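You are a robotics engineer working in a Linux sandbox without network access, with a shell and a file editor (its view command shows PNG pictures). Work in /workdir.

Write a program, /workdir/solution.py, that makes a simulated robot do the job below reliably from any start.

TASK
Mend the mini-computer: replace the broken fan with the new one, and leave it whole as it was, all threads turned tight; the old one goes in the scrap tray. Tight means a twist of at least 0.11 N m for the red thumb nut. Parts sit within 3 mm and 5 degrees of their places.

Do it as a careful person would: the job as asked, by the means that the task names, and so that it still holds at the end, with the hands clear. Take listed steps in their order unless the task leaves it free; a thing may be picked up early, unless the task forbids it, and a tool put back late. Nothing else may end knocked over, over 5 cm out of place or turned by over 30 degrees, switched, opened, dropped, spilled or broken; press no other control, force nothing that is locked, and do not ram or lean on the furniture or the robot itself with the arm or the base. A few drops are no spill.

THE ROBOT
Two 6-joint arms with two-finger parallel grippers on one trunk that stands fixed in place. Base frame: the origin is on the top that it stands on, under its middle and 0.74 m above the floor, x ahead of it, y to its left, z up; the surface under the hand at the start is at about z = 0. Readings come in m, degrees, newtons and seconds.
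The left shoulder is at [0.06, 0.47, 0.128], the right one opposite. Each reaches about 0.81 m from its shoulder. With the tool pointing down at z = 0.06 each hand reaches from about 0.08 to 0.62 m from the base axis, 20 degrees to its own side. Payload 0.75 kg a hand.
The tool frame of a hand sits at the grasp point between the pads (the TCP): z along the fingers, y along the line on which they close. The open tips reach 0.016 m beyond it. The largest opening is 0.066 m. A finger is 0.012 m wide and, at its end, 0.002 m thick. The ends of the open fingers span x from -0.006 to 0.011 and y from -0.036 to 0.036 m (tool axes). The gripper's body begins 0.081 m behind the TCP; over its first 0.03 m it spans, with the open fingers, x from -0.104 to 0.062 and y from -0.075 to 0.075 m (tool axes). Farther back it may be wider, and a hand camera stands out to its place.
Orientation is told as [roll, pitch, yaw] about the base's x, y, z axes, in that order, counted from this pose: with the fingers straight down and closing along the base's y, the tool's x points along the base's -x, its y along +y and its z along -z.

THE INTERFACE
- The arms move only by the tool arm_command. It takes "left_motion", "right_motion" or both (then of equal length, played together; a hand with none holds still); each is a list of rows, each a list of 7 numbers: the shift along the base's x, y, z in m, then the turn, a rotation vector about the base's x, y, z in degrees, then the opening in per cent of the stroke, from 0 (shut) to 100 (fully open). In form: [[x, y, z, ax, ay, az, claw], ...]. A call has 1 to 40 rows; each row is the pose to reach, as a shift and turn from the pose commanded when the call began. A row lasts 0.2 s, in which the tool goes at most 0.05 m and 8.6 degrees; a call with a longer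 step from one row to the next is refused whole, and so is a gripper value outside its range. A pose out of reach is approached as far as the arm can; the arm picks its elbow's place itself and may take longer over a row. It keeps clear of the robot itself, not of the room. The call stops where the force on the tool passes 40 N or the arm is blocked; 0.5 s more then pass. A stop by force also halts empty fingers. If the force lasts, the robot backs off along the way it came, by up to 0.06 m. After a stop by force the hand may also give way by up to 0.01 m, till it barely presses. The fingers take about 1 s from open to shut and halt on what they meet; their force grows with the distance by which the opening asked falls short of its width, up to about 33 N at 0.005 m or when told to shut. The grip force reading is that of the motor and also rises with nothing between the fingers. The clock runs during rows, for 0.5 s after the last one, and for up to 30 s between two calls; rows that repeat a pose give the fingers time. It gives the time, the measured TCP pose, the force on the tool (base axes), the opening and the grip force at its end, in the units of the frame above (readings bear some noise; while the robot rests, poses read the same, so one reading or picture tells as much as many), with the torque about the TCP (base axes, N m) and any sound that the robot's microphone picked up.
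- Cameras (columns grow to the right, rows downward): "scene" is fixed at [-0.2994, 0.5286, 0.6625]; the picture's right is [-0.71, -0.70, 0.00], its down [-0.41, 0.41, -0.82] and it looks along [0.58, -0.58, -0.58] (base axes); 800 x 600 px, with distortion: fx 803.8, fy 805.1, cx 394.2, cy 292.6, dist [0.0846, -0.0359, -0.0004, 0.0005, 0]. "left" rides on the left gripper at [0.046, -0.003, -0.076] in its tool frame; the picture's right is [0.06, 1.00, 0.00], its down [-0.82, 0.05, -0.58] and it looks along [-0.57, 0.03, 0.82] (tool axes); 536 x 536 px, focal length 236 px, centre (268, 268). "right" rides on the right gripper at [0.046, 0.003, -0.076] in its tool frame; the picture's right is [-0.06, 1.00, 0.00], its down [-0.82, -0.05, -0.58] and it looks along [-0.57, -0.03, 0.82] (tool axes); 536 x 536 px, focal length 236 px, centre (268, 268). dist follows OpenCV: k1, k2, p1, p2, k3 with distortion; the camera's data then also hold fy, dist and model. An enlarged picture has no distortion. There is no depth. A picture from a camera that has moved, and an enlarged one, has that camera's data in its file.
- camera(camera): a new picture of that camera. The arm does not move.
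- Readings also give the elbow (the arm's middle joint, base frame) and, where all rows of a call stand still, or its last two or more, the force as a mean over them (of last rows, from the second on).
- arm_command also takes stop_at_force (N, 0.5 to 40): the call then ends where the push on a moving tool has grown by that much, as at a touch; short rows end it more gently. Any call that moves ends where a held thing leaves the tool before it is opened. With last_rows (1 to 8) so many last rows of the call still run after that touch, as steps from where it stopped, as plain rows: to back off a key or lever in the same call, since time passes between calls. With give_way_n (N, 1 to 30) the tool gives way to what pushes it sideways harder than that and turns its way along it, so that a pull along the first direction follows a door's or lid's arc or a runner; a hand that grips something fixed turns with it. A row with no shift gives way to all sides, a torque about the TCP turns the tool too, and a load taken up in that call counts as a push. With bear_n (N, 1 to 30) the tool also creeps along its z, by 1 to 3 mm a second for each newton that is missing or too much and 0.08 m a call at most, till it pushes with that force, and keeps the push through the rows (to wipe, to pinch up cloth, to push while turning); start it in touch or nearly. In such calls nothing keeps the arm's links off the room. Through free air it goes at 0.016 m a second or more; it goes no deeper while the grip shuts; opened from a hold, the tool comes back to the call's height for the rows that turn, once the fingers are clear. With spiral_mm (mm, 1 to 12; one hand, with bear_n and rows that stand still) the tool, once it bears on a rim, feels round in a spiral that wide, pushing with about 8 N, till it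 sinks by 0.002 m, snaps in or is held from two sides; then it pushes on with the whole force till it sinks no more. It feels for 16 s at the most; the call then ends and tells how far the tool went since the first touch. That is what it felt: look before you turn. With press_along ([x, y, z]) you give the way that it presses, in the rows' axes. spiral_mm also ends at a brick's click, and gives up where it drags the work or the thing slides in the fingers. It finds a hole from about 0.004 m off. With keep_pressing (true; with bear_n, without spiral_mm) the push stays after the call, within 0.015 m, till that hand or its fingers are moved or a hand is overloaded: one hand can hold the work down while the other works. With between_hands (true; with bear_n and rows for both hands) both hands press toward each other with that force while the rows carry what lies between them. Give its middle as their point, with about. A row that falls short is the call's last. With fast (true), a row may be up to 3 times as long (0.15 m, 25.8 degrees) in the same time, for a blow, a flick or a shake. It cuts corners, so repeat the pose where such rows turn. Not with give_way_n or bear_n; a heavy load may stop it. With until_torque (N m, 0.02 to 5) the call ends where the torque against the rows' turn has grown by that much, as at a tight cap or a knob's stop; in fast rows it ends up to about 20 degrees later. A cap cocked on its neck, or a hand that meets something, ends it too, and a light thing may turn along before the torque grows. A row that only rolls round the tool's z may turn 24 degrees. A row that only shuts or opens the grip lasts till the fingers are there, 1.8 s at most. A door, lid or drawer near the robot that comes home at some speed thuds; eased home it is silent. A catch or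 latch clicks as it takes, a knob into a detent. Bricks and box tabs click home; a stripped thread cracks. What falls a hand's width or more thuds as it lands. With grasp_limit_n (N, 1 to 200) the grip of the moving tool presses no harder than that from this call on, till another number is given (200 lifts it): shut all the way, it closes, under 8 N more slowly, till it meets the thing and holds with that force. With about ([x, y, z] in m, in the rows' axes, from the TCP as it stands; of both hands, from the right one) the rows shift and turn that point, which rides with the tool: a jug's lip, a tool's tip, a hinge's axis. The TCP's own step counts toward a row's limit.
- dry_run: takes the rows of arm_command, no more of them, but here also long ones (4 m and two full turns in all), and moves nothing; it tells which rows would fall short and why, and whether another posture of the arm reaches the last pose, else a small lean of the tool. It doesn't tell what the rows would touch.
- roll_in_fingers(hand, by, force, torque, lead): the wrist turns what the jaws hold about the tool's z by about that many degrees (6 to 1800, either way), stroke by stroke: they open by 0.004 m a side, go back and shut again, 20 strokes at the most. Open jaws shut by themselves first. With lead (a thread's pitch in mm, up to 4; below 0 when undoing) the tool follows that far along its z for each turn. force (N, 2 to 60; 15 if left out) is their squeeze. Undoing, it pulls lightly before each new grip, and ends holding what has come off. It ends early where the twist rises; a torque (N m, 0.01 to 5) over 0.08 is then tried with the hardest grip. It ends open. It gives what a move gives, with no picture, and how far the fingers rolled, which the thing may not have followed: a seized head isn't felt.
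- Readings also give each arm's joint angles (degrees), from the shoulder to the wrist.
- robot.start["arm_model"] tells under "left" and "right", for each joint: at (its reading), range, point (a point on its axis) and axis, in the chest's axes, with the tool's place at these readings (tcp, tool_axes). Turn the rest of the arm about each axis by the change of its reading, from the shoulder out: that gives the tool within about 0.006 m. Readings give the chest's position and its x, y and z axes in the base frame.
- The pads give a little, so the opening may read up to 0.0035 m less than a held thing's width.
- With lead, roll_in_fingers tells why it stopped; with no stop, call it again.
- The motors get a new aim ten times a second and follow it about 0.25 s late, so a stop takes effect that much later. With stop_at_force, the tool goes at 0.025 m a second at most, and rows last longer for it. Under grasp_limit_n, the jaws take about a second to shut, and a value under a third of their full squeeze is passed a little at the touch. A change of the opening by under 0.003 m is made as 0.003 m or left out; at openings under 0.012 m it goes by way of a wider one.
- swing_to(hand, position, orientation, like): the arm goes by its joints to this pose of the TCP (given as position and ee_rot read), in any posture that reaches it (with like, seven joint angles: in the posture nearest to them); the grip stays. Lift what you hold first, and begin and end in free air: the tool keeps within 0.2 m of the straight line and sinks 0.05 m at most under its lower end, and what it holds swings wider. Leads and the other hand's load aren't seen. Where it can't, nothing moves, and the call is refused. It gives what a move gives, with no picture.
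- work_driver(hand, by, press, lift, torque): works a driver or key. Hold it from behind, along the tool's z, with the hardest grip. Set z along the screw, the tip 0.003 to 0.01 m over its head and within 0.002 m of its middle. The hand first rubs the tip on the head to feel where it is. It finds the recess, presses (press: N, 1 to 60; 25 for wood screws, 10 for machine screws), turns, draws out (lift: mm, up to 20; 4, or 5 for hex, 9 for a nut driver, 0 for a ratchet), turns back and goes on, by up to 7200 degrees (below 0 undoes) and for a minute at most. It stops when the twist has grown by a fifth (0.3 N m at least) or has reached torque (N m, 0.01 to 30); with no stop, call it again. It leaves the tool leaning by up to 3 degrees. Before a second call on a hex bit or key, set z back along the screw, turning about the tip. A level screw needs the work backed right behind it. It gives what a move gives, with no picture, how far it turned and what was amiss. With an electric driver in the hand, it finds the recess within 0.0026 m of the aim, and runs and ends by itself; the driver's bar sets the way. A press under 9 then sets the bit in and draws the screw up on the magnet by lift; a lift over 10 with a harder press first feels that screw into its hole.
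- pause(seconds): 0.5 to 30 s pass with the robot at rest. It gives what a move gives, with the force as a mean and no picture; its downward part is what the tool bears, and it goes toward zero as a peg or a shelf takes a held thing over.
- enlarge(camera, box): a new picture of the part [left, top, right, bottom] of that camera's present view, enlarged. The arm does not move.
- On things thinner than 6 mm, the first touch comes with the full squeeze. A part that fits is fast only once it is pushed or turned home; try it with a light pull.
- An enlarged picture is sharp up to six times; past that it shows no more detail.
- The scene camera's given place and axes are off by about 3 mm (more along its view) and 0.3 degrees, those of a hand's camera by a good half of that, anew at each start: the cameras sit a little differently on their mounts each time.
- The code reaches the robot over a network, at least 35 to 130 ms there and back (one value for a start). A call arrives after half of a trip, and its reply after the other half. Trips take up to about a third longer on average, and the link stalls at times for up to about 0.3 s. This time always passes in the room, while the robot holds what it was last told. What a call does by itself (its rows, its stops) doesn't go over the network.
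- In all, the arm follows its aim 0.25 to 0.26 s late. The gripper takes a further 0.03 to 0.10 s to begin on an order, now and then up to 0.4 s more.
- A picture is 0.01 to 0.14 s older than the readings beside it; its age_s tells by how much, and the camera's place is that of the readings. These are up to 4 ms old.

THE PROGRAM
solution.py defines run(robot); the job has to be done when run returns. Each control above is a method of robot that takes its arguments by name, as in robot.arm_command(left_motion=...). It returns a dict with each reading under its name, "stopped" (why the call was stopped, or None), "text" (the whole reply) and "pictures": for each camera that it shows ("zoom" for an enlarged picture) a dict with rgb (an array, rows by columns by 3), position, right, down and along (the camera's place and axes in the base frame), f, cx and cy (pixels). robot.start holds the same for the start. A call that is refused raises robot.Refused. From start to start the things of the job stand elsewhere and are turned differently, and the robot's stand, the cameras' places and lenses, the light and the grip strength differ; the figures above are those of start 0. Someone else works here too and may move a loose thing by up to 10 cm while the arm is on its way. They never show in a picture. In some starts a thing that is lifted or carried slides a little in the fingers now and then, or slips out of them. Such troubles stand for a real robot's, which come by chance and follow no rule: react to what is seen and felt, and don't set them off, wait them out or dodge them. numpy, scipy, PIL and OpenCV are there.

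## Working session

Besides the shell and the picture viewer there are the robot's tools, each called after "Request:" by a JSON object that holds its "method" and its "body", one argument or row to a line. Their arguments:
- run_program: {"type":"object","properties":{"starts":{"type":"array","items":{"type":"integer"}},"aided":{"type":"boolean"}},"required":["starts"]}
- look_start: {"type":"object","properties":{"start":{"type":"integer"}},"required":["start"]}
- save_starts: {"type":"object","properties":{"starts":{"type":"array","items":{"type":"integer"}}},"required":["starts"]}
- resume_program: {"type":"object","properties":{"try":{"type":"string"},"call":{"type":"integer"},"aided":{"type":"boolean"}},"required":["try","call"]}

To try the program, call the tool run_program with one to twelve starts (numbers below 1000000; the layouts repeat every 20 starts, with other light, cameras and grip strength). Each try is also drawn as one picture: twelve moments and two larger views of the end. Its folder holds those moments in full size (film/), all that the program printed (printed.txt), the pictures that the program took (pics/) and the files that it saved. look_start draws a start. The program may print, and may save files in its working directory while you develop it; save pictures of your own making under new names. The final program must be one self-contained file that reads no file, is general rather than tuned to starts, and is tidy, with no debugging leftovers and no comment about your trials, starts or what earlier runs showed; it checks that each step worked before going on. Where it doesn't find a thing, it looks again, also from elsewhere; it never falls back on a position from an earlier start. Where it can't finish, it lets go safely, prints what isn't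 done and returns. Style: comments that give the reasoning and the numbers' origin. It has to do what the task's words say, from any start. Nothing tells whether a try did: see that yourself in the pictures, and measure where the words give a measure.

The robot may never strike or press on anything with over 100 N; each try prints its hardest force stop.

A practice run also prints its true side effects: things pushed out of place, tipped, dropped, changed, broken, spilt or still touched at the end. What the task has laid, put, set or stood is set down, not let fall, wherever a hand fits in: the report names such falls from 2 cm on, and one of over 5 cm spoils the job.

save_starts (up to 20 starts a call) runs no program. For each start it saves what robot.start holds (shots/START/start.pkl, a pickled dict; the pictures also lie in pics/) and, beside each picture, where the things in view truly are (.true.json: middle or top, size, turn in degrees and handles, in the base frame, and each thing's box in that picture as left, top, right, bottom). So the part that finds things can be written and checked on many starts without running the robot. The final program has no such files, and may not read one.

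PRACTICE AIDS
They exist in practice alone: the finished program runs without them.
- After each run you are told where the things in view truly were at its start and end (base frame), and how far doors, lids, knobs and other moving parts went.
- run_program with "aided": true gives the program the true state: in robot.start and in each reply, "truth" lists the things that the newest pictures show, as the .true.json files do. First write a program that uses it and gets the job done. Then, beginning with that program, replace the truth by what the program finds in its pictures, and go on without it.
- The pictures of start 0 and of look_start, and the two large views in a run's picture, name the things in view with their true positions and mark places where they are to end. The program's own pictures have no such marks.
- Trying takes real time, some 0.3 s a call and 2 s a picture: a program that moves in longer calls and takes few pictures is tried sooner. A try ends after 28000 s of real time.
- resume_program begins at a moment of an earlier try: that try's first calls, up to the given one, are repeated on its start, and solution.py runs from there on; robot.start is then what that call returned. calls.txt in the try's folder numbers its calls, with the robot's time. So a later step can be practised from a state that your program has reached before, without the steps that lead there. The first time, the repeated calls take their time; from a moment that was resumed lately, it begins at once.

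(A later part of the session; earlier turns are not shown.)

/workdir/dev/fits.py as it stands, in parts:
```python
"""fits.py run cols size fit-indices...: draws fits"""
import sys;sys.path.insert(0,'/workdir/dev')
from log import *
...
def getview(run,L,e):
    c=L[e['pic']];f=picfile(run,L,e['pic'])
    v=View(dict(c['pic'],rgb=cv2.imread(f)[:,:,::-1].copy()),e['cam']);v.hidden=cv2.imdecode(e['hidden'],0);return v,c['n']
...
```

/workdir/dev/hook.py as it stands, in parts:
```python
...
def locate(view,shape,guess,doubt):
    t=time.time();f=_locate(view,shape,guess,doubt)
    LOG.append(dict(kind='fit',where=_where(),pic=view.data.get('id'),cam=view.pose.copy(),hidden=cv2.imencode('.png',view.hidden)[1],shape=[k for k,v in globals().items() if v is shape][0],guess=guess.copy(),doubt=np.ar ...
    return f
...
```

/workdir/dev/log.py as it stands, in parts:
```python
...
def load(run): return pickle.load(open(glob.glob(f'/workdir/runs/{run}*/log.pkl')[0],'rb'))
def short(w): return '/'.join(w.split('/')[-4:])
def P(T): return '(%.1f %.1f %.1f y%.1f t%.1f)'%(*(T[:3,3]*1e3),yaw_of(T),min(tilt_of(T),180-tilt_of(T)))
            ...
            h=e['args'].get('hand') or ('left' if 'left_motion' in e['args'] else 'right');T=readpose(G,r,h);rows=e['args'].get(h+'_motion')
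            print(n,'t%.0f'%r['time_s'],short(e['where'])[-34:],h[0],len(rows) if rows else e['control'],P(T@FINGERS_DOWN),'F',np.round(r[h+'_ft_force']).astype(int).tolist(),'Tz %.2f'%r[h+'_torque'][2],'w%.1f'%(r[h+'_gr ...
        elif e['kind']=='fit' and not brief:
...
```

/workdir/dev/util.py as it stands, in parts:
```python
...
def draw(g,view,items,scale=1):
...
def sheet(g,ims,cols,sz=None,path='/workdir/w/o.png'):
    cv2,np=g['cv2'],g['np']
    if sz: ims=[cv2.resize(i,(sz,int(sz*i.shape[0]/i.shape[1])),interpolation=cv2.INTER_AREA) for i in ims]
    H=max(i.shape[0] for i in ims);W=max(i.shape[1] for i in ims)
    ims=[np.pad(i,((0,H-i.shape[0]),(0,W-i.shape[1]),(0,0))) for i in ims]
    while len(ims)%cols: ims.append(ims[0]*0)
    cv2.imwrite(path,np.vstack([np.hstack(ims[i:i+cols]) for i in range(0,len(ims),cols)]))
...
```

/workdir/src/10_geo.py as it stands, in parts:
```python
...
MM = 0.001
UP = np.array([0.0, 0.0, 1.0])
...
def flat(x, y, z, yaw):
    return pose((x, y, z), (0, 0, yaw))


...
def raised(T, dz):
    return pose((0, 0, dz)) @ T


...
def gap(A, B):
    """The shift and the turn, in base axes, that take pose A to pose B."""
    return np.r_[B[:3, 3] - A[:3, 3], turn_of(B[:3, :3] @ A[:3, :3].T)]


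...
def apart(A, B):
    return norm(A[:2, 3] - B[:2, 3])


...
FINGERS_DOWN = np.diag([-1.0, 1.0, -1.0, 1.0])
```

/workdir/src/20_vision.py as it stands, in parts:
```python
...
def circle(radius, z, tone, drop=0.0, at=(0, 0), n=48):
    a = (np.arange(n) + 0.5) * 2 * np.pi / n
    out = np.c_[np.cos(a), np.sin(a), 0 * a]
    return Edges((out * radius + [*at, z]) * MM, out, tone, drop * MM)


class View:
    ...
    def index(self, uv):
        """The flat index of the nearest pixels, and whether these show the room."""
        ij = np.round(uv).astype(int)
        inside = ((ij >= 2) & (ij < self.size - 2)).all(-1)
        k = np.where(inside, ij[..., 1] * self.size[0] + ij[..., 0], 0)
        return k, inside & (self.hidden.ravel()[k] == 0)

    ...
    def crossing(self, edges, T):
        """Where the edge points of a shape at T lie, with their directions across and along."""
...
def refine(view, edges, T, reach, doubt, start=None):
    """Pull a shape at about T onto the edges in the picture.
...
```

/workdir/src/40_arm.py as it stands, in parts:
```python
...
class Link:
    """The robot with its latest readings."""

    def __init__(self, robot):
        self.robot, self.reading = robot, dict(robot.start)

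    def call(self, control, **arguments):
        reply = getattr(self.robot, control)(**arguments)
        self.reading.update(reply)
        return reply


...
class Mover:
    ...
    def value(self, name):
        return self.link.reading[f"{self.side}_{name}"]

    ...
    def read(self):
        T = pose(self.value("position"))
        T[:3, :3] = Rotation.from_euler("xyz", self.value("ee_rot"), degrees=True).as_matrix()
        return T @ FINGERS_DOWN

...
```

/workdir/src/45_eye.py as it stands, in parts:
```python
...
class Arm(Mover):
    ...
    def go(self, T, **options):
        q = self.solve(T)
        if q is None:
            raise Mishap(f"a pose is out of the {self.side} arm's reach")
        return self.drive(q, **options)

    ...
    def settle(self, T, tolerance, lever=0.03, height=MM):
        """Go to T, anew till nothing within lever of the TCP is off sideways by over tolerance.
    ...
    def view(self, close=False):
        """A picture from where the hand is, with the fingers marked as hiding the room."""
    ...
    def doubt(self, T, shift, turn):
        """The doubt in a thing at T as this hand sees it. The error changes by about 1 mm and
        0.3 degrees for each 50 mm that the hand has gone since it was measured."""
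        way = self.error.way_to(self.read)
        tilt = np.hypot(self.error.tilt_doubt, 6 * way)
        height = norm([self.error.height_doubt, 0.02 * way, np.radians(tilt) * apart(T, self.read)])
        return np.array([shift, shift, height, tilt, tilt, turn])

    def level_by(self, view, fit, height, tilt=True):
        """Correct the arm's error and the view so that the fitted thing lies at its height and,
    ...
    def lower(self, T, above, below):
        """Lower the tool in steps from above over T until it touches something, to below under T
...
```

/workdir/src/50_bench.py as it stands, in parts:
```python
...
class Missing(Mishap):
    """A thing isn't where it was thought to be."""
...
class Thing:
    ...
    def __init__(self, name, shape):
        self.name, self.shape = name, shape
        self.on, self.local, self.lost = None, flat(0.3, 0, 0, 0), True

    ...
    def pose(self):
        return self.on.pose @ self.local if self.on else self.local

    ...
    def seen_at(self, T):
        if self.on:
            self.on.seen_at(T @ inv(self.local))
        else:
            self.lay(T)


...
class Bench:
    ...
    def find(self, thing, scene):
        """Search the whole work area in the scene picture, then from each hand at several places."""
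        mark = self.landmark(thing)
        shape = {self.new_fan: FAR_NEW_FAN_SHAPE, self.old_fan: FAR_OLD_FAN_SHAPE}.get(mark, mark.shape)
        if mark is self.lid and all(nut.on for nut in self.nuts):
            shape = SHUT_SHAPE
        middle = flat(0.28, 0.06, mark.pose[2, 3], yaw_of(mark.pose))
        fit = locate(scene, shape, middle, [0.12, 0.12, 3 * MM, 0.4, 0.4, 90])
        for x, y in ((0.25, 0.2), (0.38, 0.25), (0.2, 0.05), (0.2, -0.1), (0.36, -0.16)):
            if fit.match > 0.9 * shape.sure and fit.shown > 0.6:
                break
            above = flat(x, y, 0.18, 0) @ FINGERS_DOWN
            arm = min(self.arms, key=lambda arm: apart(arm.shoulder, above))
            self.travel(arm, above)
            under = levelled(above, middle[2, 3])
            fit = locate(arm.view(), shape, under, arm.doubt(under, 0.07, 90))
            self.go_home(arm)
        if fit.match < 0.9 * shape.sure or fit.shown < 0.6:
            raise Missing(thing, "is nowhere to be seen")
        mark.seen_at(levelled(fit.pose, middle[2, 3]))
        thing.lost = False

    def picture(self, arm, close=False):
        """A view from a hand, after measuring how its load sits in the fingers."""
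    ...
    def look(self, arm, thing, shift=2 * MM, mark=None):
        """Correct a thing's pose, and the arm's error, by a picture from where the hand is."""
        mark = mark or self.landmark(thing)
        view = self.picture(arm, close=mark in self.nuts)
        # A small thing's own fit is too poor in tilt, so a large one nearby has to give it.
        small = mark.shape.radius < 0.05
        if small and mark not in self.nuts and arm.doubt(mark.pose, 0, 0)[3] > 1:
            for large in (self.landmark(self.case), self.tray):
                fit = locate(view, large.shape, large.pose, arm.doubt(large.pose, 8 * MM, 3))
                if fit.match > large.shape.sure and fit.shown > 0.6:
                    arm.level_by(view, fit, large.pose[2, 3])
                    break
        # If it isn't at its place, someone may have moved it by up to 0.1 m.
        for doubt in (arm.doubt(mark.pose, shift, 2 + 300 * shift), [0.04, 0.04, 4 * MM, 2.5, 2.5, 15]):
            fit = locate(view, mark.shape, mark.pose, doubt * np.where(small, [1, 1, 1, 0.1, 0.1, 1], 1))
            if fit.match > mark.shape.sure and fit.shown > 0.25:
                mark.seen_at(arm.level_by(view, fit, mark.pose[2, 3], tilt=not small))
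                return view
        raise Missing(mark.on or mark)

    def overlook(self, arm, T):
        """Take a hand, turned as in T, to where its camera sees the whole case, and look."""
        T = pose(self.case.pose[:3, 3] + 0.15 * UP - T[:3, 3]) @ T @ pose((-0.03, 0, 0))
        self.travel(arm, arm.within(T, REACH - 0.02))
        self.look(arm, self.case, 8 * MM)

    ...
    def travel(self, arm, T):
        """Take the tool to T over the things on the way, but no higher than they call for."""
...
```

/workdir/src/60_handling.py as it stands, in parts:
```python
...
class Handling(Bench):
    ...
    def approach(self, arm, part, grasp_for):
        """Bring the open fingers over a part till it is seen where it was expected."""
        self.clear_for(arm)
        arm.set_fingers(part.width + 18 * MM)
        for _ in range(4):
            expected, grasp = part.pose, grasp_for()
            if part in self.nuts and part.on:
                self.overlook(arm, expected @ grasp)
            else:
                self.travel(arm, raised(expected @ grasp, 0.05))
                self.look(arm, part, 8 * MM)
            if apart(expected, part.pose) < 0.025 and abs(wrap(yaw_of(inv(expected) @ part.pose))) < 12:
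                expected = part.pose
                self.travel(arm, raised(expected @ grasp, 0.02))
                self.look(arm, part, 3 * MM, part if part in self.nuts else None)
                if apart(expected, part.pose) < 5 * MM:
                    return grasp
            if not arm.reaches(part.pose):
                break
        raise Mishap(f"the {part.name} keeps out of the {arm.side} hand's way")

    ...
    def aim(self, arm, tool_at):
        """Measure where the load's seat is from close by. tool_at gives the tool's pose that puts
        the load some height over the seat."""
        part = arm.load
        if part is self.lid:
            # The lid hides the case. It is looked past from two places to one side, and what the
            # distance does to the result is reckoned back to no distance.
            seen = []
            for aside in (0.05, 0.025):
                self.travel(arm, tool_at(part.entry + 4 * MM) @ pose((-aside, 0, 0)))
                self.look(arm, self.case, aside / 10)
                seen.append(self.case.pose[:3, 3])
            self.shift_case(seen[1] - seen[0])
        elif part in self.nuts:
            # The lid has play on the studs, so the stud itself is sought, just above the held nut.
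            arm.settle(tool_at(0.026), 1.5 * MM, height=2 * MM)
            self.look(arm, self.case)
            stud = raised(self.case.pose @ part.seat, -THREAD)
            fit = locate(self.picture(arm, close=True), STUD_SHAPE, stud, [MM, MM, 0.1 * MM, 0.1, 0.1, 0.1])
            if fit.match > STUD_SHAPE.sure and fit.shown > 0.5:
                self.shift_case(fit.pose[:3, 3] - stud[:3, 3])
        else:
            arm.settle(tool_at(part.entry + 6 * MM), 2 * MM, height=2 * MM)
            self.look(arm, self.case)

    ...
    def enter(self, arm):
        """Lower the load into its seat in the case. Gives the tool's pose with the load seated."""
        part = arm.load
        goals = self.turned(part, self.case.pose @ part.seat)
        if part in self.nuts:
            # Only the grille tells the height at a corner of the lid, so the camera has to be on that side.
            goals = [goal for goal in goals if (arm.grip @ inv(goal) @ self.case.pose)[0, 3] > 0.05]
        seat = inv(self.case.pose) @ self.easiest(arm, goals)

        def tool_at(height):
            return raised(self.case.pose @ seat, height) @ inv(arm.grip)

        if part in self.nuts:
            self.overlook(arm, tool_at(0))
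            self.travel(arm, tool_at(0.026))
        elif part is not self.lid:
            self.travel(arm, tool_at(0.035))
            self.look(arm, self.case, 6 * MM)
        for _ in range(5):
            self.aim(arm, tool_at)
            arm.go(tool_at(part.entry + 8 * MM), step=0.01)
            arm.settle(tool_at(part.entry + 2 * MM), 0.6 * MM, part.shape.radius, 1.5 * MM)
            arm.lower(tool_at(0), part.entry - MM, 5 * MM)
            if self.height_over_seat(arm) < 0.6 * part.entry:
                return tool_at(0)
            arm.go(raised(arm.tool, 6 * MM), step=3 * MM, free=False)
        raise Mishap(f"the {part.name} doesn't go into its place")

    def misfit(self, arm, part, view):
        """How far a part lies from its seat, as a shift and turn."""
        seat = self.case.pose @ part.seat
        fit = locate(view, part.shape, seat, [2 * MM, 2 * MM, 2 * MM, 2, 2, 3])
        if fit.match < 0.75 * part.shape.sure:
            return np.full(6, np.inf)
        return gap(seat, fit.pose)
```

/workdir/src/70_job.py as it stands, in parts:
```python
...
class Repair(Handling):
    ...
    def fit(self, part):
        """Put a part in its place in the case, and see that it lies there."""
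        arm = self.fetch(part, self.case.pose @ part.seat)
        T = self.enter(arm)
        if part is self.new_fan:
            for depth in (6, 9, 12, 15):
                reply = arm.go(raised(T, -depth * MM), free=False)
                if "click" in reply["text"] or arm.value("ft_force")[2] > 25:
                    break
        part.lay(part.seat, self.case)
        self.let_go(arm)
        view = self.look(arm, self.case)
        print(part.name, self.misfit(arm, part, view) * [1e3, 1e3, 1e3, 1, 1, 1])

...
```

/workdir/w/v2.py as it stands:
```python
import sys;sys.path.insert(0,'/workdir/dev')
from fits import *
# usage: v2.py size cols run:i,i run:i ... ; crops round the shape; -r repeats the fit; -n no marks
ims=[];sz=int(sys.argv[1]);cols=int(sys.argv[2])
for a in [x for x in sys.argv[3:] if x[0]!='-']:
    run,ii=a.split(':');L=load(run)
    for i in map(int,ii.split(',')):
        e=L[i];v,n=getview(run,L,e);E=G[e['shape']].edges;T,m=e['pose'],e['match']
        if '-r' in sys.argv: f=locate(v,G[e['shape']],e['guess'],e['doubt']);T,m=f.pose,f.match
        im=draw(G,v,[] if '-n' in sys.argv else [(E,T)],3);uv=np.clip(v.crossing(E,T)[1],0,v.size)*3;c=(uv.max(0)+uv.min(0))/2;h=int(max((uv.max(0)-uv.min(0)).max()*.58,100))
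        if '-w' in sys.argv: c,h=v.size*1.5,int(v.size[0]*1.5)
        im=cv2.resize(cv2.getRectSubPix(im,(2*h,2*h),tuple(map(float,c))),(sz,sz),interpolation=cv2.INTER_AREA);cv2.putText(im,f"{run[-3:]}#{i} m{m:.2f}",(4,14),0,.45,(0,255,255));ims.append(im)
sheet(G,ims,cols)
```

```bash
cd /workdir; python3 dev/log.py 019_start0 400 410 -f | cut -c1-140; python3 dev/log.py 019_start0 431 478 | sed 's/fit\///' | cut -c1-138;  python3 dev/log.py 019_start0 541 545 -f | cut -c1-140; python3 dev/log.py 019_start5 521 525 -f | cut -c1-140;python3 dev/log.py 019_start7 524 528 -f | cut -c1-140
```

```text
   408 fit#675 fetch/take/approach/look CASE (184.4 83.6 -2.3 y-62.3 t0.2) d [-8.3, 12.8, -2.3, -0.2, 0.1, -0.6] m0.81 s1.00
   408 fit#676 fetch/take/approach/look NEW_FAN (382.6 12.9 0.6 y-27.6 t0.0) d [-0.8, -5.7, 0.6, -0.0, -0.0, -2.8] m0.70 s1.00
   410 fit#680 fetch/take/approach/look NEW_FAN (372.2 11.4 -0.0 y-23.6 t0.0) d [-10.4, -1.4, -0.0, 0.0, 0.0, 4.0] m0.05 s1.00
   410 fit#681 fetch/take/approach/look NEW_FAN (392.1 -41.9 -0.1 y-25.4 t0.1) d [9.5, -54.8, -0.1, 0.1, -0.0, 2.2] m0.76 s1.00
   410 MISHAP fit/fetch/take/approach ("the new fan keeps out of the left hand's way",)
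431 t541 enter/travel r 2 (398.6 -42.4 88.5 y155.4 t3.0) F [0, 0, -3] Tz -0.01 w48.8   
432 t546 enter/travel r 22 (193.4 70.7 90.0 y28.6 t2.4) F [-1, -5, -1] Tz 0.01 w48.8   
433 t547 enter/travel r 1 (194.7 70.5 76.7 y28.3 t2.5) F [1, 3, 2] Tz -0.04 w48.8   
   434 fit#726 /look/picture/inspect_load NEW_FAN (193.8 69.3 55.2 y-152.0 t0.3) d [0.0, 0.0, -0.0, -0.1, -0.0, -0.2] m0.66 s0.89
   434 fit#727 enter/look CASE (192.9 70.7 0.2 y-61.7 t0.1) d [0.2, -0.0, 0.2, -0.0, 0.1, -0.0] m0.74 s0.61
435 t549 enter/aim/settle r 3 (195.6 72.2 55.6 y28.8 t2.0) F [0, 2, 2] Tz 0.00 w48.8   
   436 fit#731 /look/picture/inspect_load NEW_FAN (194.6 71.1 34.2 y-151.5 t0.5) d [-0.2, -0.1, 0.3, -0.3, 0.2, 0.1] m0.68 s0.89
   436 fit#732 enter/aim/look CASE (192.7 70.3 -0.2 y-61.7 t0.0) d [-0.3, -0.4, -0.2, -0.0, -0.0, 0.0] m0.76 s0.37
437 t550 enter r 1 (196.0 71.3 53.9 y28.2 t2.3) F [2, 9, -1] Tz 0.00 w48.8   
438 t551 enter/settle r 1 (195.7 71.5 56.3 y28.3 t2.1) F [2, 6, -2] Tz 0.01 w48.8   
439 t552 enter/settle r 1 (195.5 71.6 54.1 y28.3 t2.0) F [3, 13, 1] Tz -0.04 w48.8   
440 t553 enter/settle r 1 (195.3 72.2 57.1 y28.4 t2.0) F [-2, -5, -3] Tz -0.02 w48.8   
441 t554 enter/settle r 1 (195.0 71.7 51.6 y28.6 t2.0) F [1, 2, 2] Tz -0.01 w48.8   
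442 t554 enter/lower r 1 (193.8 71.7 46.7 y28.7 t2.2) F [-2, -4, 3] Tz 0.03 w48.8   
443 t555 enter/lower r 1 (193.9 72.2 46.6 y28.5 t1.9) F [3, 14, 1] Tz -0.02 w48.8   
444 t556 enter/lower r 1 (194.1 72.2 46.5 y28.5 t2.0) F [0, -1, 11] Tz 0.00 w48.8   
   445 fit#750 /look/picture/inspect_load NEW_FAN (192.7 71.2 25.3 y-151.7 t0.5) d [-0.1, -0.0, 0.2, 0.2, 0.2, 0.0] m0.70 s0.89
   445 fit#751 nter/height_over_seat/look CASE (192.4 70.3 -0.2 y-61.7 t0.1) d [-0.3, -0.1, -0.2, 0.0, -0.0, 0.0] m0.78 s0.31
446 t558 fit r 1 (193.8 72.4 46.4 y28.8 t2.2) F [0, 3, 15] Tz 0.02 w48.8   
447 t559 fit r 1 (193.5 71.8 45.4 y28.7 t2.3) F [0, -3, 17] Tz 0.06 w48.8   
448 t559 fit r 1 (193.6 71.8 45.4 y28.7 t2.3) F [-3, -7, 18] Tz 0.04 w48.8   
449 t560 fit r 1 (193.6 71.8 45.3 y28.7 t2.3) F [-1, -6, 22] Tz 0.03 w48.8   
450 t561 let_go/relax r 1 (193.7 71.8 45.2 y28.7 t2.2) F [2, 7, 0] Tz 0.00 w48.8   
451 t562 let_go/set_fingers r 1 (193.9 72.5 46.2 y28.7 t2.2) F [1, 5, 0] Tz -0.01 w63.7   
452 t564 let_go r 3 (194.1 72.9 78.4 y28.5 t2.2) F [0, 0, -4] Tz -0.02 w63.7   
   453 fit#766 look CASE (192.6 71.0 0.1 y-61.7 t0.1) d [0.2, 0.8, 0.1, 0.1, 0.0, 0.0] m0.70 s0.66
   453 fit#767 misfit NEW_FAN (192.4 70.8 25.4 y-61.9 t1.5) d [-0.2, -0.1, 1.4, -0.4, 1.5, -0.3] m0.61 s1.00
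454 t566 approach/clear_for/go_home/travel r 1 (194.4 72.8 80.3 y28.8 t2.2) F [0, -1, -2] Tz 0.02 w63.7   
455 t567 approach/clear_for/go_home/travel r 5 (174.0 -4.8 194.4 y28.6 t2.3) F [2, 9, 1] Tz 0.01 w63.7   
456 t571 approach/clear_for/go_home/travel r 15 (300.6 -422.5 256.6 y-0.2 t1.9) F [4, 0, 2] Tz -0.02 w63.7   
457 t572 fetch/take/approach/set_fingers l 1 (293.3 424.9 253.1 y0.2 t1.2) F [1, -1, 0] Tz 0.02 w65.7   
458 t574 fetch/take/approach/travel l 9 (130.1 224.4 186.5 y-62.3 t0.7) F [0, 0, 2] Tz -0.03 w65.7   
459 t576 fetch/take/approach/travel l 4 (132.9 225.1 86.0 y-62.5 t0.1) F [-1, 1, 1] Tz 0.00 w65.7   
460 t577 fetch/take/approach/travel l 1 (132.1 226.9 73.8 y-62.4 t0.4) F [1, 0, 3] Tz 0.02 w65.7   
   461 fit#782 fetch/take/approach/look DUCT (129.8 228.2 -0.1 y-62.4 t0.0) d [-0.2, -0.3, -0.1, -0.0, -0.0, -0.0] m0.92 s1.00
462 t578 fetch/take/approach/travel l 1 (129.0 226.5 44.1 y-62.5 t0.4) F [0, 0, 2] Tz 0.01 w65.7   
   463 fit#786 fetch/take/approach/look DUCT (129.5 228.5 -0.3 y-62.4 t0.0) d [-0.3, 0.3, -0.3, -0.0, 0.0, -0.0] m0.82 s1.00
464 t579 fetch/take/settle l 1 (130.0 226.5 38.0 y-62.6 t0.4) F [0, 0, 2] Tz 0.02 w65.7   
465 t580 fetch/take/settle l 2 (130.8 225.9 23.4 y-62.2 t0.2) F [0, -1, 3] Tz -0.01 w65.7   
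466 t581 fetch/take/relax l 1 (130.7 225.9 23.2 y-62.1 t0.2) F [2, 0, -2] Tz 0.07 w65.7   
467 t583 fetch/take/shut_on/set_fingers l 1 (130.8 225.7 23.4 y-62.1 t0.2) F [0, -1, -1] Tz 0.00 w45.9   
468 t584 fetch/take/lift l 3 (131.3 223.0 32.3 y-62.0 t0.0) F [0, -1, -4] Tz -0.04 w45.9   
469 t585 fetch/take/lift l 2 (131.4 222.7 43.7 y-62.1 t0.0) F [0, 0, -4] Tz -0.03 w45.9   
   470 fit#799 /lift/picture/inspect_load DUCT (129.6 224.8 20.4 y-62.5 t0.3) d [-0.0, 0.2, 0.2, -0.0, -0.1, -0.1] m0.77 s0.77
471 t586 enter/travel l 2 (131.2 223.2 92.2 y-62.1 t0.1) F [1, -1, -4] Tz 0.01 w45.9   
472 t588 enter/travel l 6 (195.0 70.1 86.8 y-61.3 t0.1) F [-2, 5, -1] Tz -0.01 w45.9   
473 t589 enter/travel l 1 (194.4 66.9 90.8 y-61.3 t0.2) F [0, 0, -3] Tz 0.00 w45.9   
   474 fit#807 /look/picture/inspect_load DUCT (192.4 69.6 67.7 y-61.3 t0.6) d [-0.0, 0.3, 0.2, 0.6, 0.1, 0.3] m0.75 s0.77
   474 fit#808 enter/look CASE (188.5 67.9 0.4 y-62.5 t0.2) d [-4.1, -3.0, 0.4, 0.2, 0.1, -0.8] m0.55 s0.60
   474 fit#809 enter/look CASE (157.9 126.6 0.8 y-62.4 t1.4) d [-34.7, 55.7, 0.8, 0.9, -1.1, -0.8] m0.66 s0.38
475 t593 enter/aim/settle l 8 (157.1 120.2 67.3 y-62.3 t1.4) F [1, -6, -1] Tz 0.03 w45.9   
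476 t594 enter/aim/settle l 1 (157.1 121.2 72.6 y-62.5 t1.3) F [0, -1, -3] Tz 0.00 w45.9   
477 t595 enter/aim/settle l 1 (157.0 121.9 67.0 y-62.2 t1.2) F [-1, -1, 2] Tz 0.02 w45.9   
   478 fit#817 /look/picture/inspect_load DUCT (155.0 124.5 42.9 y-62.3 t0.4) d [-0.1, -0.0, 0.0, -0.0, 0.0, -0.0] m0.75 s0.77
   478 fit#818 enter/aim/look CASE (155.7 116.4 -1.2 y-70.5 t0.1) d [-0.5, -8.9, -1.2, -0.0, 0.1, -8.0] m0.16 s0.60
   478 fit#819 enter/aim/look CASE (190.6 18.2 1.6 y-96.6 t1.7) d [34.4, -107.1, 1.6, -0.2, 1.8, -34.1] m0.30 s0.49
   478 MISHAP enter/aim/look/__init__ ("the case isn't where it was",)
   544 fit#952 /look/picture/inspect_load LID (169.1 27.9 55.6 y-62.4 t0.3) d [0.1, 0.0, -0.1, 0.0, -0.1, -0.1] m0.84 s0.68
   544 fit#953 fit/enter/aim/look CASE (186.4 73.1 0.1 y-62.7 t0.1) d [1.8, -1.2, 0.1, -0.0, 0.0, -0.2] m0.53 s0.31
   544 fit#954 fit/enter/aim/look CASE (291.3 19.9 -0.1 y-35.5 t0.0) d [106.7, -54.4, -0.1, -0.0, 0.0, 27.0] m0.29 s0.03
   544 MISHAP fit/enter/aim/look/__init__ ("the case isn't where it was",)
   524 fit#908 /look/picture/inspect_load LID (284.3 148.2 55.2 y93.7 t0.0) d [-0.0, 0.0, 0.0, 0.1, 0.0, -0.1] m0.82 s0.68
   524 fit#909 fit/enter/aim/look CASE (243.8 177.6 -1.7 y93.5 t0.3) d [-1.4, -2.3, -1.7, 0.3, -0.0, 0.0] m0.86 s0.16
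   524 fit#910 fit/enter/aim/look CASE (165.3 124.0 -0.2 y128.6 t0.2) d [-80.0, -55.9, -0.2, 0.2, 0.1, 35.1] m0.67 s0.03
   524 MISHAP fit/enter/aim/look/__init__ ("the case isn't where it was",)
   527 fit#914 /look/picture/inspect_load LID (433.7 124.6 52.6 y-84.1 t0.6) d [-0.0, 0.0, 0.0, 0.0, 0.1, 0.0] m0.84 s0.69
   527 fit#915 fit/enter/aim/look CASE (392.9 155.2 -1.3 y-84.2 t0.3) d [0.3, 0.7, -1.3, 0.3, 0.0, 0.2] m0.77 s0.16
   527 fit#916 fit/enter/aim/look CASE (348.6 40.8 0.0 y-93.4 t0.0) d [-44.0, -113.7, 0.0, 0.0, 0.0, -9.0] m0.62 s0.04
   527 MISHAP fit/enter/aim/look/__init__ ("the case isn't where it was",)
```

```bash
cd /workdir; python3 - <<'E'
import sys;sys.path.insert(0,'dev')
from log import *
for r in('019_start0','019_start5','019_start7'):
    for e in load(r):
        if e['kind']=='call' and e['control']=='arm_command':
            t=[l for l in e['text'] if l.strip()]
            ex={k:v for k,v in e['r'].items() if not k.startswith(('left','right','chest','time')) and v is not None}
            if len(t)>1 or ex: print(r,e['n'],short(e['where']),t,ex)
    print(t)
E
python3 w/v2.py 500 3 019_start0:808,767,953 019_start5:909 019_start7:915 019_start0:751 -w
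```

```text
019_start0 382 scrap_old_fan/fetch/take/lift ['heard: pop'] {'heard': 'pop'}
019_start0 447 fit ['heard: snap'] {'heard': 'snap'}
[]
019_start5 411 scrap_old_fan/fetch/take/lift ['heard: pop'] {'heard': 'pop'}
019_start5 459 fit ['heard: snap'] {'heard': 'snap'}
[]
019_start7 390 scrap_old_fan/fetch/take/lift ['heard: pop'] {'heard': 'pop'}
019_start7 474 fit ['heard: snap'] {'heard': 'snap'}
[]
```

View /workdir/w/o.png

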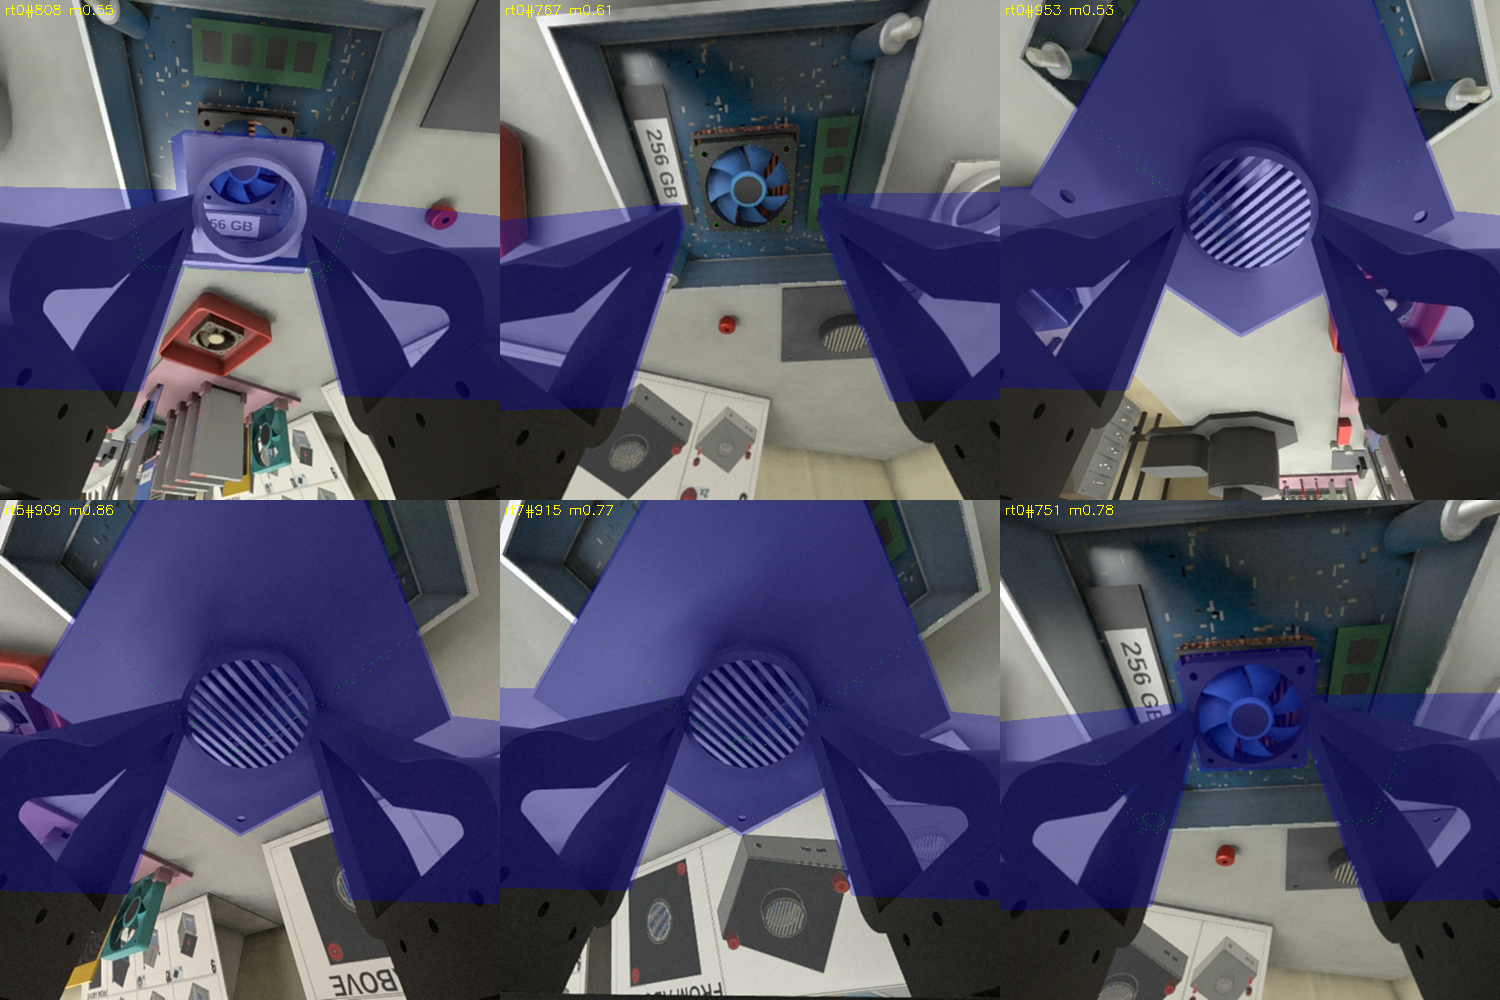

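```bash
cd /workdir; cat > w/v4.py <<'E'
import sys;sys.path.insert(0,'/workdir/dev')
from fits import *
ims=[]
for a in sys.argv[1:]:
    run,i=a.split(':');L=load(run);e=L[int(i)];v,n=getview(run,L,e);S=G[e['shape']];f=locate(v,S,e['guess'],e['doubt']);refine(v,S.edges,f.pose,.3e-3,e['doubt']);on,seen=refine.last
    im=draw(G,v,[],1.5);uv=v.crossing(S.edges,f.pose)[1]
    for p,o,s in zip(uv,on,seen):
        if s: cv2.circle(im,(int((p[0]+.5)*24-8),int((p[1]+.5)*24-8)),22,(0,255,0) if o else (0,0,255),-1,cv2.LINE_AA,4)
    cv2.putText(im,f"{a} m{f.match:.2f}",(4,14),0,.5,(0,255,255));ims.append(im[:450])
sheet(G,ims,2)
E
python3 w/v4.py 019_start0:808 019_start0:953; python3 - <<'E'
import sys;sys.path.insert(0,'/workdir/dev')
from log import *
for r in('019_start0','019_start5','019_start7'):
    L=load(r);print(r)
    for i,e in enumerate(L):
        if e['kind']=='fit' and e['shape'] in('CASE_SHAPE',) and e['match']>.5 and e['shown']>.15 and 'find' not in e['where'] and 'lift' not in e['where']:
            c=L[e['pic']];h=c['args']['camera'];T=e['cam']@inv(L[0]['mount'][h]);tr=[t for t in c['truth'] or [] if 'mini' in str(t.get('name',t))[:20]]
            if norm(T[:2,3]-e['pose'][:2,3])<.07: print(c['n'],h[0],c['arms'][h]['load'],'tool',P(T@FINGERS_DOWN),'case',P(e['pose']),'m%.2f'%e['match'])
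print(tr)
E
```

```text
019_start0
343 l None tool (185.2 71.9 107.1 y-62.4 t0.3) case (184.9 74.3 0.6 y-62.5 t0.1) m0.91
345 l None tool (185.2 71.9 74.3 y-62.4 t0.2) case (184.8 73.7 -0.3 y-62.5 t0.3) m0.77
373 r None tool (190.2 76.4 94.6 y27.1 t0.3) case (194.7 67.3 -0.4 y-61.7 t2.5) m0.88
375 r None tool (197.5 70.8 68.2 y28.2 t0.1) case (192.9 70.8 0.3 y-61.7 t0.2) m0.76
434 r new fan tool (195.7 70.4 77.2 y28.3 t0.1) case (192.9 70.7 0.2 y-61.7 t0.1) m0.74
436 r new fan tool (196.8 72.2 55.9 y28.7 t0.5) case (192.7 70.3 -0.2 y-61.7 t0.0) m0.76
445 r new fan tool (194.8 72.1 46.9 y28.5 t1.0) case (192.4 70.3 -0.2 y-61.7 t0.1) m0.78
453 r None tool (195.0 73.0 79.3 y28.4 t1.4) case (192.6 71.0 0.1 y-61.7 t0.1) m0.70
474 l air duct tool (194.1 66.4 90.5 y-61.2 t0.1) case (188.5 67.9 0.4 y-62.5 t0.2) m0.55
513 l air duct tool (181.5 74.4 86.0 y-149.6 t0.5) case (182.1 73.3 -0.6 y-62.5 t1.5) m0.84
515 l air duct tool (180.0 71.9 61.8 y-151.8 t0.7) case (184.4 73.8 0.1 y-62.6 t0.3) m0.78
523 l air duct tool (180.4 72.4 53.9 y-152.1 t0.9) case (184.8 73.9 -0.2 y-62.6 t0.1) m0.76
527 l None tool (181.1 72.4 84.2 y-152.3 t0.9) case (184.5 74.4 0.4 y-62.6 t0.1) m0.86
544 l lid tool (168.3 25.3 77.1 y-107.2 t0.4) case (186.4 73.1 0.1 y-62.7 t0.1) m0.53
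584 l lid tool (173.0 26.8 75.5 y-105.0 t0.6) case (186.6 73.3 0.3 y-152.5 t0.1) m0.80
019_start5
377 l None tool (248.0 182.3 104.2 y3.5 t0.4) case (244.1 179.1 0.1 y93.4 t0.1) m0.90
379 l None tool (247.9 180.9 76.9 y3.2 t0.0) case (244.5 179.1 0.1 y93.6 t0.1) m0.75
404 l None tool (245.9 180.0 95.8 y3.3 t0.4) case (244.0 179.1 0.1 y93.5 t0.1) m0.88
406 l None tool (248.6 178.3 65.5 y3.6 t0.3) case (244.7 179.4 -0.2 y93.6 t0.2) m0.74
445 l new fan tool (244.8 177.7 80.4 y-86.5 t0.5) case (245.5 179.8 0.4 y93.5 t0.2) m0.82
447 l new fan tool (246.6 179.1 53.3 y-86.6 t0.4) case (245.8 179.9 -0.3 y93.9 t0.1) m0.77
458 l new fan tool (246.2 177.3 46.9 y-86.3 t0.2) case (245.4 180.0 0.2 y93.6 t0.2) m0.79
464 l None tool (245.3 177.6 75.4 y-86.3 t0.4) case (245.2 179.8 -0.1 y93.8 t0.1) m0.78
483 l air duct tool (246.8 179.0 90.8 y-86.3 t0.6) case (245.0 179.8 0.1 y93.5 t0.1) m0.89
487 l air duct tool (246.2 178.6 65.8 y-86.9 t0.7) case (245.3 180.5 0.0 y93.8 t0.1) m0.79
503 l air duct tool (246.1 178.5 55.6 y-87.0 t0.9) case (245.7 180.4 -0.1 y93.8 t0.1) m0.79
507 l None tool (245.4 178.2 86.8 y-87.2 t1.0) case (245.2 179.9 0.3 y93.5 t0.1) m0.90
524 l lid tool (286.9 145.9 77.5 y-41.2 t0.1) case (243.8 177.6 -1.7 y93.5 t0.3) m0.86
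019_start7
350 l None tool (392.9 151.0 105.3 y-84.4 t0.1) case (393.1 154.1 0.2 y-84.2 t0.2) m0.90
352 l None tool (392.8 150.3 75.7 y-84.3 t0.3) case (392.4 153.7 0.0 y-84.3 t0.2) m0.80
381 l None tool (391.7 151.8 98.1 y-84.3 t0.4) case (392.7 154.4 -0.1 y-84.3 t0.1) m0.91
383 l None tool (391.5 151.4 65.9 y-84.5 t0.1) case (392.0 154.1 -0.1 y-84.5 t0.2) m0.81
455 l new fan tool (391.7 149.8 83.6 y-84.7 t0.4) case (392.2 154.4 0.2 y-84.3 t0.1) m0.82
457 l new fan tool (392.1 149.1 57.1 y-84.8 t0.4) case (391.9 154.3 -0.3 y-84.2 t0.1) m0.85
472 l new fan tool (392.1 149.4 47.9 y-84.5 t0.9) case (391.5 153.7 0.2 y-84.4 t0.1) m0.84
480 l None tool (391.7 150.2 75.5 y-84.4 t1.4) case (392.1 154.2 -0.2 y-84.4 t0.1) m0.84
498 l air duct tool (395.2 153.3 88.8 y4.8 t1.1) case (392.2 155.3 -0.2 y-84.3 t0.2) m0.81
500 l air duct tool (396.5 154.0 64.4 y5.2 t1.6) case (391.9 154.6 0.0 y-84.7 t0.2) m0.76
506 l air duct tool (395.9 154.3 55.2 y4.9 t2.0) case (391.7 153.9 0.1 y-84.7 t0.1) m0.77
510 l None tool (396.0 154.8 82.8 y5.2 t1.9) case (392.6 154.8 -0.1 y-84.4 t0.2) m0.81
527 l lid tool (435.3 123.2 75.1 y-39.2 t0.5) case (392.9 155.2 -1.3 y-84.2 t0.3) m0.77
564 l lid tool (430.1 128.7 77.3 y-37.2 t0.2) case (392.5 155.7 -1.3 y-84.1 t0.4) m0.82
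[{'name': 'mini-computer', 'centre': [0.39, 0.153, 0.027], 'size': [0.14, 0.14, 0.053], 'yaw': -83.0, 'tilt': 0, 'foot_top_z': [0.0, 0.053]}]
```

View /workdir/w/o.png

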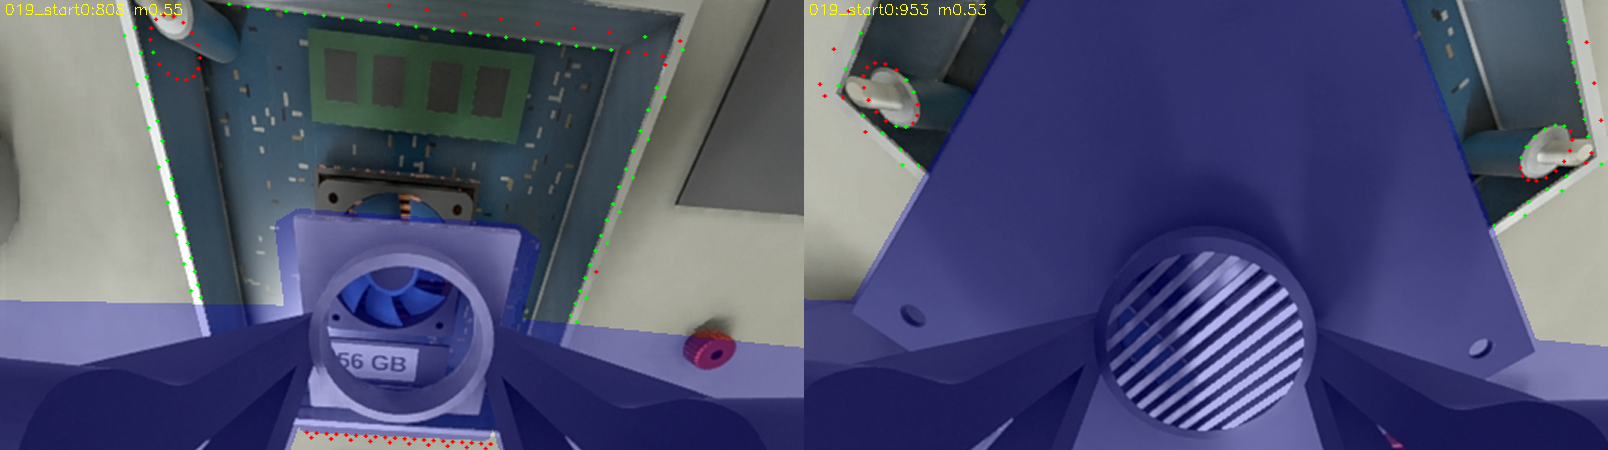

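```bash
cd /workdir; cat > w/v5.py <<'E'
import sys;sys.path.insert(0,'/workdir/dev')
from fits import *
ims=[]
for run,i in(('019_start0',953),('019_start5',909)):
    L=load(run);e=L[i];v,n=getview(run,L,e);S=G[e['shape']];f=locate(v,S,e['guess'],e['doubt']);refine(v,S.edges,f.pose,.3e-3,e['doubt']);on,seen=refine.last;print(e['doubt'],P(f.pose),f.match)
    im=draw(G,v,[],3);uv=v.crossing(S.edges,f.pose)[1]
    for k,(p,o,s) in enumerate(zip(uv,on,seen)):
        if s: cv2.circle(im,(int((p[0]+.5)*48-8),int((p[1]+.5)*48-8)),24,(0,255,0) if k<120 else (0,0,255),-1,cv2.LINE_AA,4)
    ims+=[im[:480,:380],im[:480,-380:]]
sheet(G,ims,4)
E
python3 w/v5.py
```

```text
[0.01 0.01 0.   0.42 0.42 3.5 ] (186.4 73.1 0.1 y-62.7 t0.1) 0.5294117647058824
[0.01 0.01 0.   0.77 0.77 3.5 ] (243.8 177.6 -1.7 y93.5 t0.3) 0.8571428571428571
```

View /workdir/w/o.png

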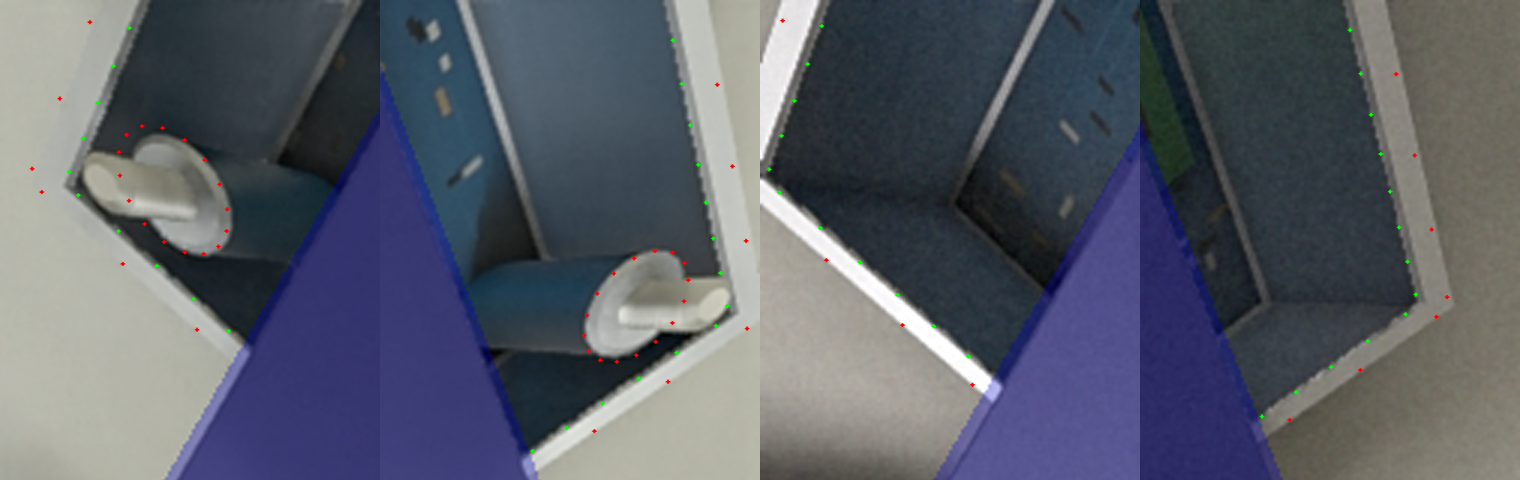

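```bash
cd /workdir; python3 - <<'E'
s=open('src/50_bench.py').read()
old=s[s.index("        # If it isn't at its place, someone"):s.index("    def overlook")]
new='''        steady = np.where(small, [1, 1, 1, 0.1, 0.1, 1], 1)
        fit = locate(view, mark.shape, mark.pose, arm.doubt(mark.pose, shift, 2 + 300 * shift) * steady)
        if fit.match < mark.shape.sure:
            # Someone may have moved it by up to 0.1 m.
            far = locate(view, mark.shape, mark.pose, [0.04, 0.04, 4 * MM, 2.5, 2.5, 12] * steady)
            if far.match > mark.shape.sure and far.shown > 0.55:
                fit = far
        if fit.match < 0.75 * mark.shape.sure or fit.shown < 0.1:
            raise Missing(mark.on or mark)
        mark.seen_at(arm.level_by(view, fit, mark.pose[2, 3], tilt=not small))
        return view

'''
s=s.replace(old,new)
s=s.replace("@ T @ pose((-0.03, 0, 0))","@ T @ pose((-0.01, 0, 0))")
s=s.replace('''        fit = locate(scene, shape, middle, [0.12, 0.12, 3 * MM, 0.4, 0.4, 90])
''','''        # Once the case is known, its two diagonals mustn't be mixed up.
        turn = 12 if self.case in (mark, mark.on) and self.case.was_seen else 90
        fit = locate(scene, shape, middle, [0.12, 0.12, 3 * MM, 0.4, 0.4, turn])
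''').replace("arm.doubt(under, 0.07, 90))","arm.doubt(under, 0.07, turn))").replace('''        thing.lost = False

    def picture''','''        thing.lost, thing.was_seen = False, True

    def picture''').replace("self.on, self.local, self.lost = None, flat(0.3, 0, 0, 0), True","self.on, self.local, self.lost, self.was_seen = None, flat(0.3, 0, 0, 0), True, False")
open('src/50_bench.py','w').write(s)
s=open('src/40_arm.py').read()
s=s.replace("self.robot, self.reading = robot, dict(robot.start)","self.robot, self.reading, self.heard = robot, dict(robot.start), \"\"")
s=s.replace('''        self.reading.update(reply)
''','''        self.reading.update(reply)
        self.heard += str(reply.get("heard") or "")
''').replace('"""The robot with its latest readings."""','"""The robot with its latest readings and the sounds so far."""')
open('src/40_arm.py','w').write(s)
s=open('src/60_handling.py').read()
s=s.replace("            if part in self.nuts and part.on:\n","            if self.case in (part, part.on):\n")
s=s.replace("self.look(arm, part, 3 * MM, part if part in self.nuts else None)\n                if apart(expected, part.pose) < 5 * MM:","self.look(arm, part, 4 * MM, part if part in self.nuts else None)\n                if apart(expected, part.pose) < 0.012:")
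s=s.replace('''        if part in self.nuts:
            self.overlook(arm, tool_at(0))
            self.travel(arm, tool_at(0.026))
        elif part is not self.lid:
            self.travel(arm, tool_at(0.035))
            self.look(arm, self.case, 6 * MM)
''','''        if part is not self.lid:
            self.overlook(arm, tool_at(0))
            self.travel(arm, tool_at(0.026))
''')
s=s.replace("self.look(arm, self.case, aside / 10)","self.look(arm, self.case, aside / 10 - MM * (aside < 0.05))")
s=s.replace('''            arm.settle(tool_at(0.026), 1.5 * MM, height=2 * MM)
            self.look(arm, self.case)
''','''            self.look(arm, self.case, 4 * MM)
            arm.settle(tool_at(0.026), 2 * MM, height=2 * MM)
''')
open('src/60_handling.py','w').write(s)
s=open('src/70_job.py').read()
s=s.replace('''        T = self.enter(arm)
        if part is self.new_fan:
            for depth in (6, 9, 12, 15):
                reply = arm.go(raised(T, -depth * MM), free=False)
                if "click" in reply["text"] or arm.value("ft_force")[2] > 25:
                    break
''','''        self.link.heard = ""
        T = self.enter(arm)
        if part is self.new_fan:
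            for depth in range(6, 31, 3):
                if "snap" in self.link.heard or arm.value("ft_force")[2] > 30:
                    break
                arm.go(raised(T, -depth * MM), free=False)
''')
s=s.replace('''        view = self.look(arm, self.case)
        print(part.name, self.misfit(arm, part, view)''','''        view = arm.view() if part is self.lid else self.look(arm, self.case)
        print(part.name, self.misfit(arm, part, view)''')
open('src/70_job.py','w').write(s)
s=open('dev/log.py').read()
s=s.replace("[t for t in e['text'] if 'sound' in t.lower()] or ''","r.get('heard') or ''")
open('dev/log.py','w').write(s)
E
python3 dev/build.py dev/hook.py; cat > dev/acc.py <<'E'
import sys;sys.path.insert(0,'/workdir/dev')
from log import *
from collections import defaultdict
S=defaultdict(list)
for run in [d.split('/')[-1] for r in sys.argv[1:] for d in sorted(glob.glob(f'/workdir/runs/{r}*'))]:
    for e in load(run):
        if e['kind']=='drive':
            w=e['where'].split('/');mv=gap(e['T0'],e['T'])[:3]*1e3;err=gap(e['T'],e['T1'])[:3]*1e3;sh=np.array([.06,.47 if e['side']=='left' else -.47,0]);u=e['T'][:3,3]*[1,1,0]-sh;r=norm(u);u/=r
            S[w[-1]+(' up' if mv[2]>2 else ' down' if mv[2]<-2 else ' flat')+(' long' if norm(mv)>40 else ''),r>.5].append([err@u,err@np.cross(UP,u),err[2]])
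for k in sorted(S):
    a=np.array(S[k])
    if len(a)>5: print('%-26s'%k[0],'far ' if k[1] else 'near',len(a),'mean',a.mean(0),'sd',a.std(0),'max',abs(a).max(0))
E
python3 dev/acc.py 019
```

```text
1480 lines
fit down                   near 6 mean [-0.03  0.43  9.22] sd [0.24 0.65 2.91] max [ 0.3   0.93 14.31]
let_go up                  near 25 mean [0.57 0.26 0.48] sd [0.92 0.58 1.86] max [2.81 2.57 4.2 ]
lift up                    near 52 mean [-0.04 -0.15 -1.37] sd [1.09 0.46 2.  ] max [3.05 1.3  5.7 ]
lift up                    far  6 mean [-0.88  0.1  -2.85] sd [0.55 0.15 2.87] max [1.77 0.43 6.7 ]
lower down                 near 90 mean [0.33 0.   0.95] sd [0.68 0.53 1.42] max [1.74 1.56 4.65]
lower flat                 near 14 mean [-0.09 -0.11 -0.33] sd [0.79 0.56 1.08] max [1.22 1.29 2.21]
relax flat                 near 46 mean [ 0.01 -0.02 -0.2 ] sd [0.33 0.22 0.34] max [1.41 1.06 1.4 ]
set_down down              near 19 mean [ 0.18 -0.12 -0.4 ] sd [0.65 0.75 0.82] max [1.67 1.92 1.65]
settle down                near 184 mean [-0.02 -0.01 -0.09] sd [0.83 0.57 0.92] max [2.69 1.9  2.53]
settle down                far  31 mean [ 0.06 -0.32  0.58] sd [0.8  0.77 1.85] max [1.81 1.91 4.94]
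settle up                  near 132 mean [ 0.09 -0.01 -0.24] sd [0.83 0.69 0.97] max [2.2  1.75 3.37]
settle up                  far  25 mean [ 0.   -0.21 -0.63] sd [0.9  0.7  1.95] max [2.47 1.58 5.03]
travel down                near 57 mean [-0.33  0.21 -1.14] sd [1.   0.86 2.66] max [ 2.95  2.31 13.4 ]
travel down                far  15 mean [-0.19 -0.07 -1.03] sd [0.63 1.37 1.94] max [1.29 3.33 4.63]
travel down long           near 70 mean [ 0.29  0.11 -2.25] sd [1.17 1.57 3.67] max [ 3.87  7.55 10.8 ]
travel down long           far  12 mean [-1.1   0.73 -1.53] sd [1.31 1.53 1.36] max [4.08 3.63 4.69]
travel flat long           near 22 mean [-0.16 -0.1   0.35] sd [1.01 1.58 3.5 ] max [2.01 3.78 6.85]
travel up                  near 28 mean [ 0.12 -0.02 -0.56] sd [0.52 0.34 1.19] max [1.47 1.09 3.76]
travel up                  far  12 mean [ 0.75  0.06 -0.95] sd [1.03 0.29 2.15] max [2.17 0.64 5.19]
travel up long             near 90 mean [-0.53 -0.07  1.51] sd [1.54 1.12 2.46] max [4.91 3.54 7.3 ]
```

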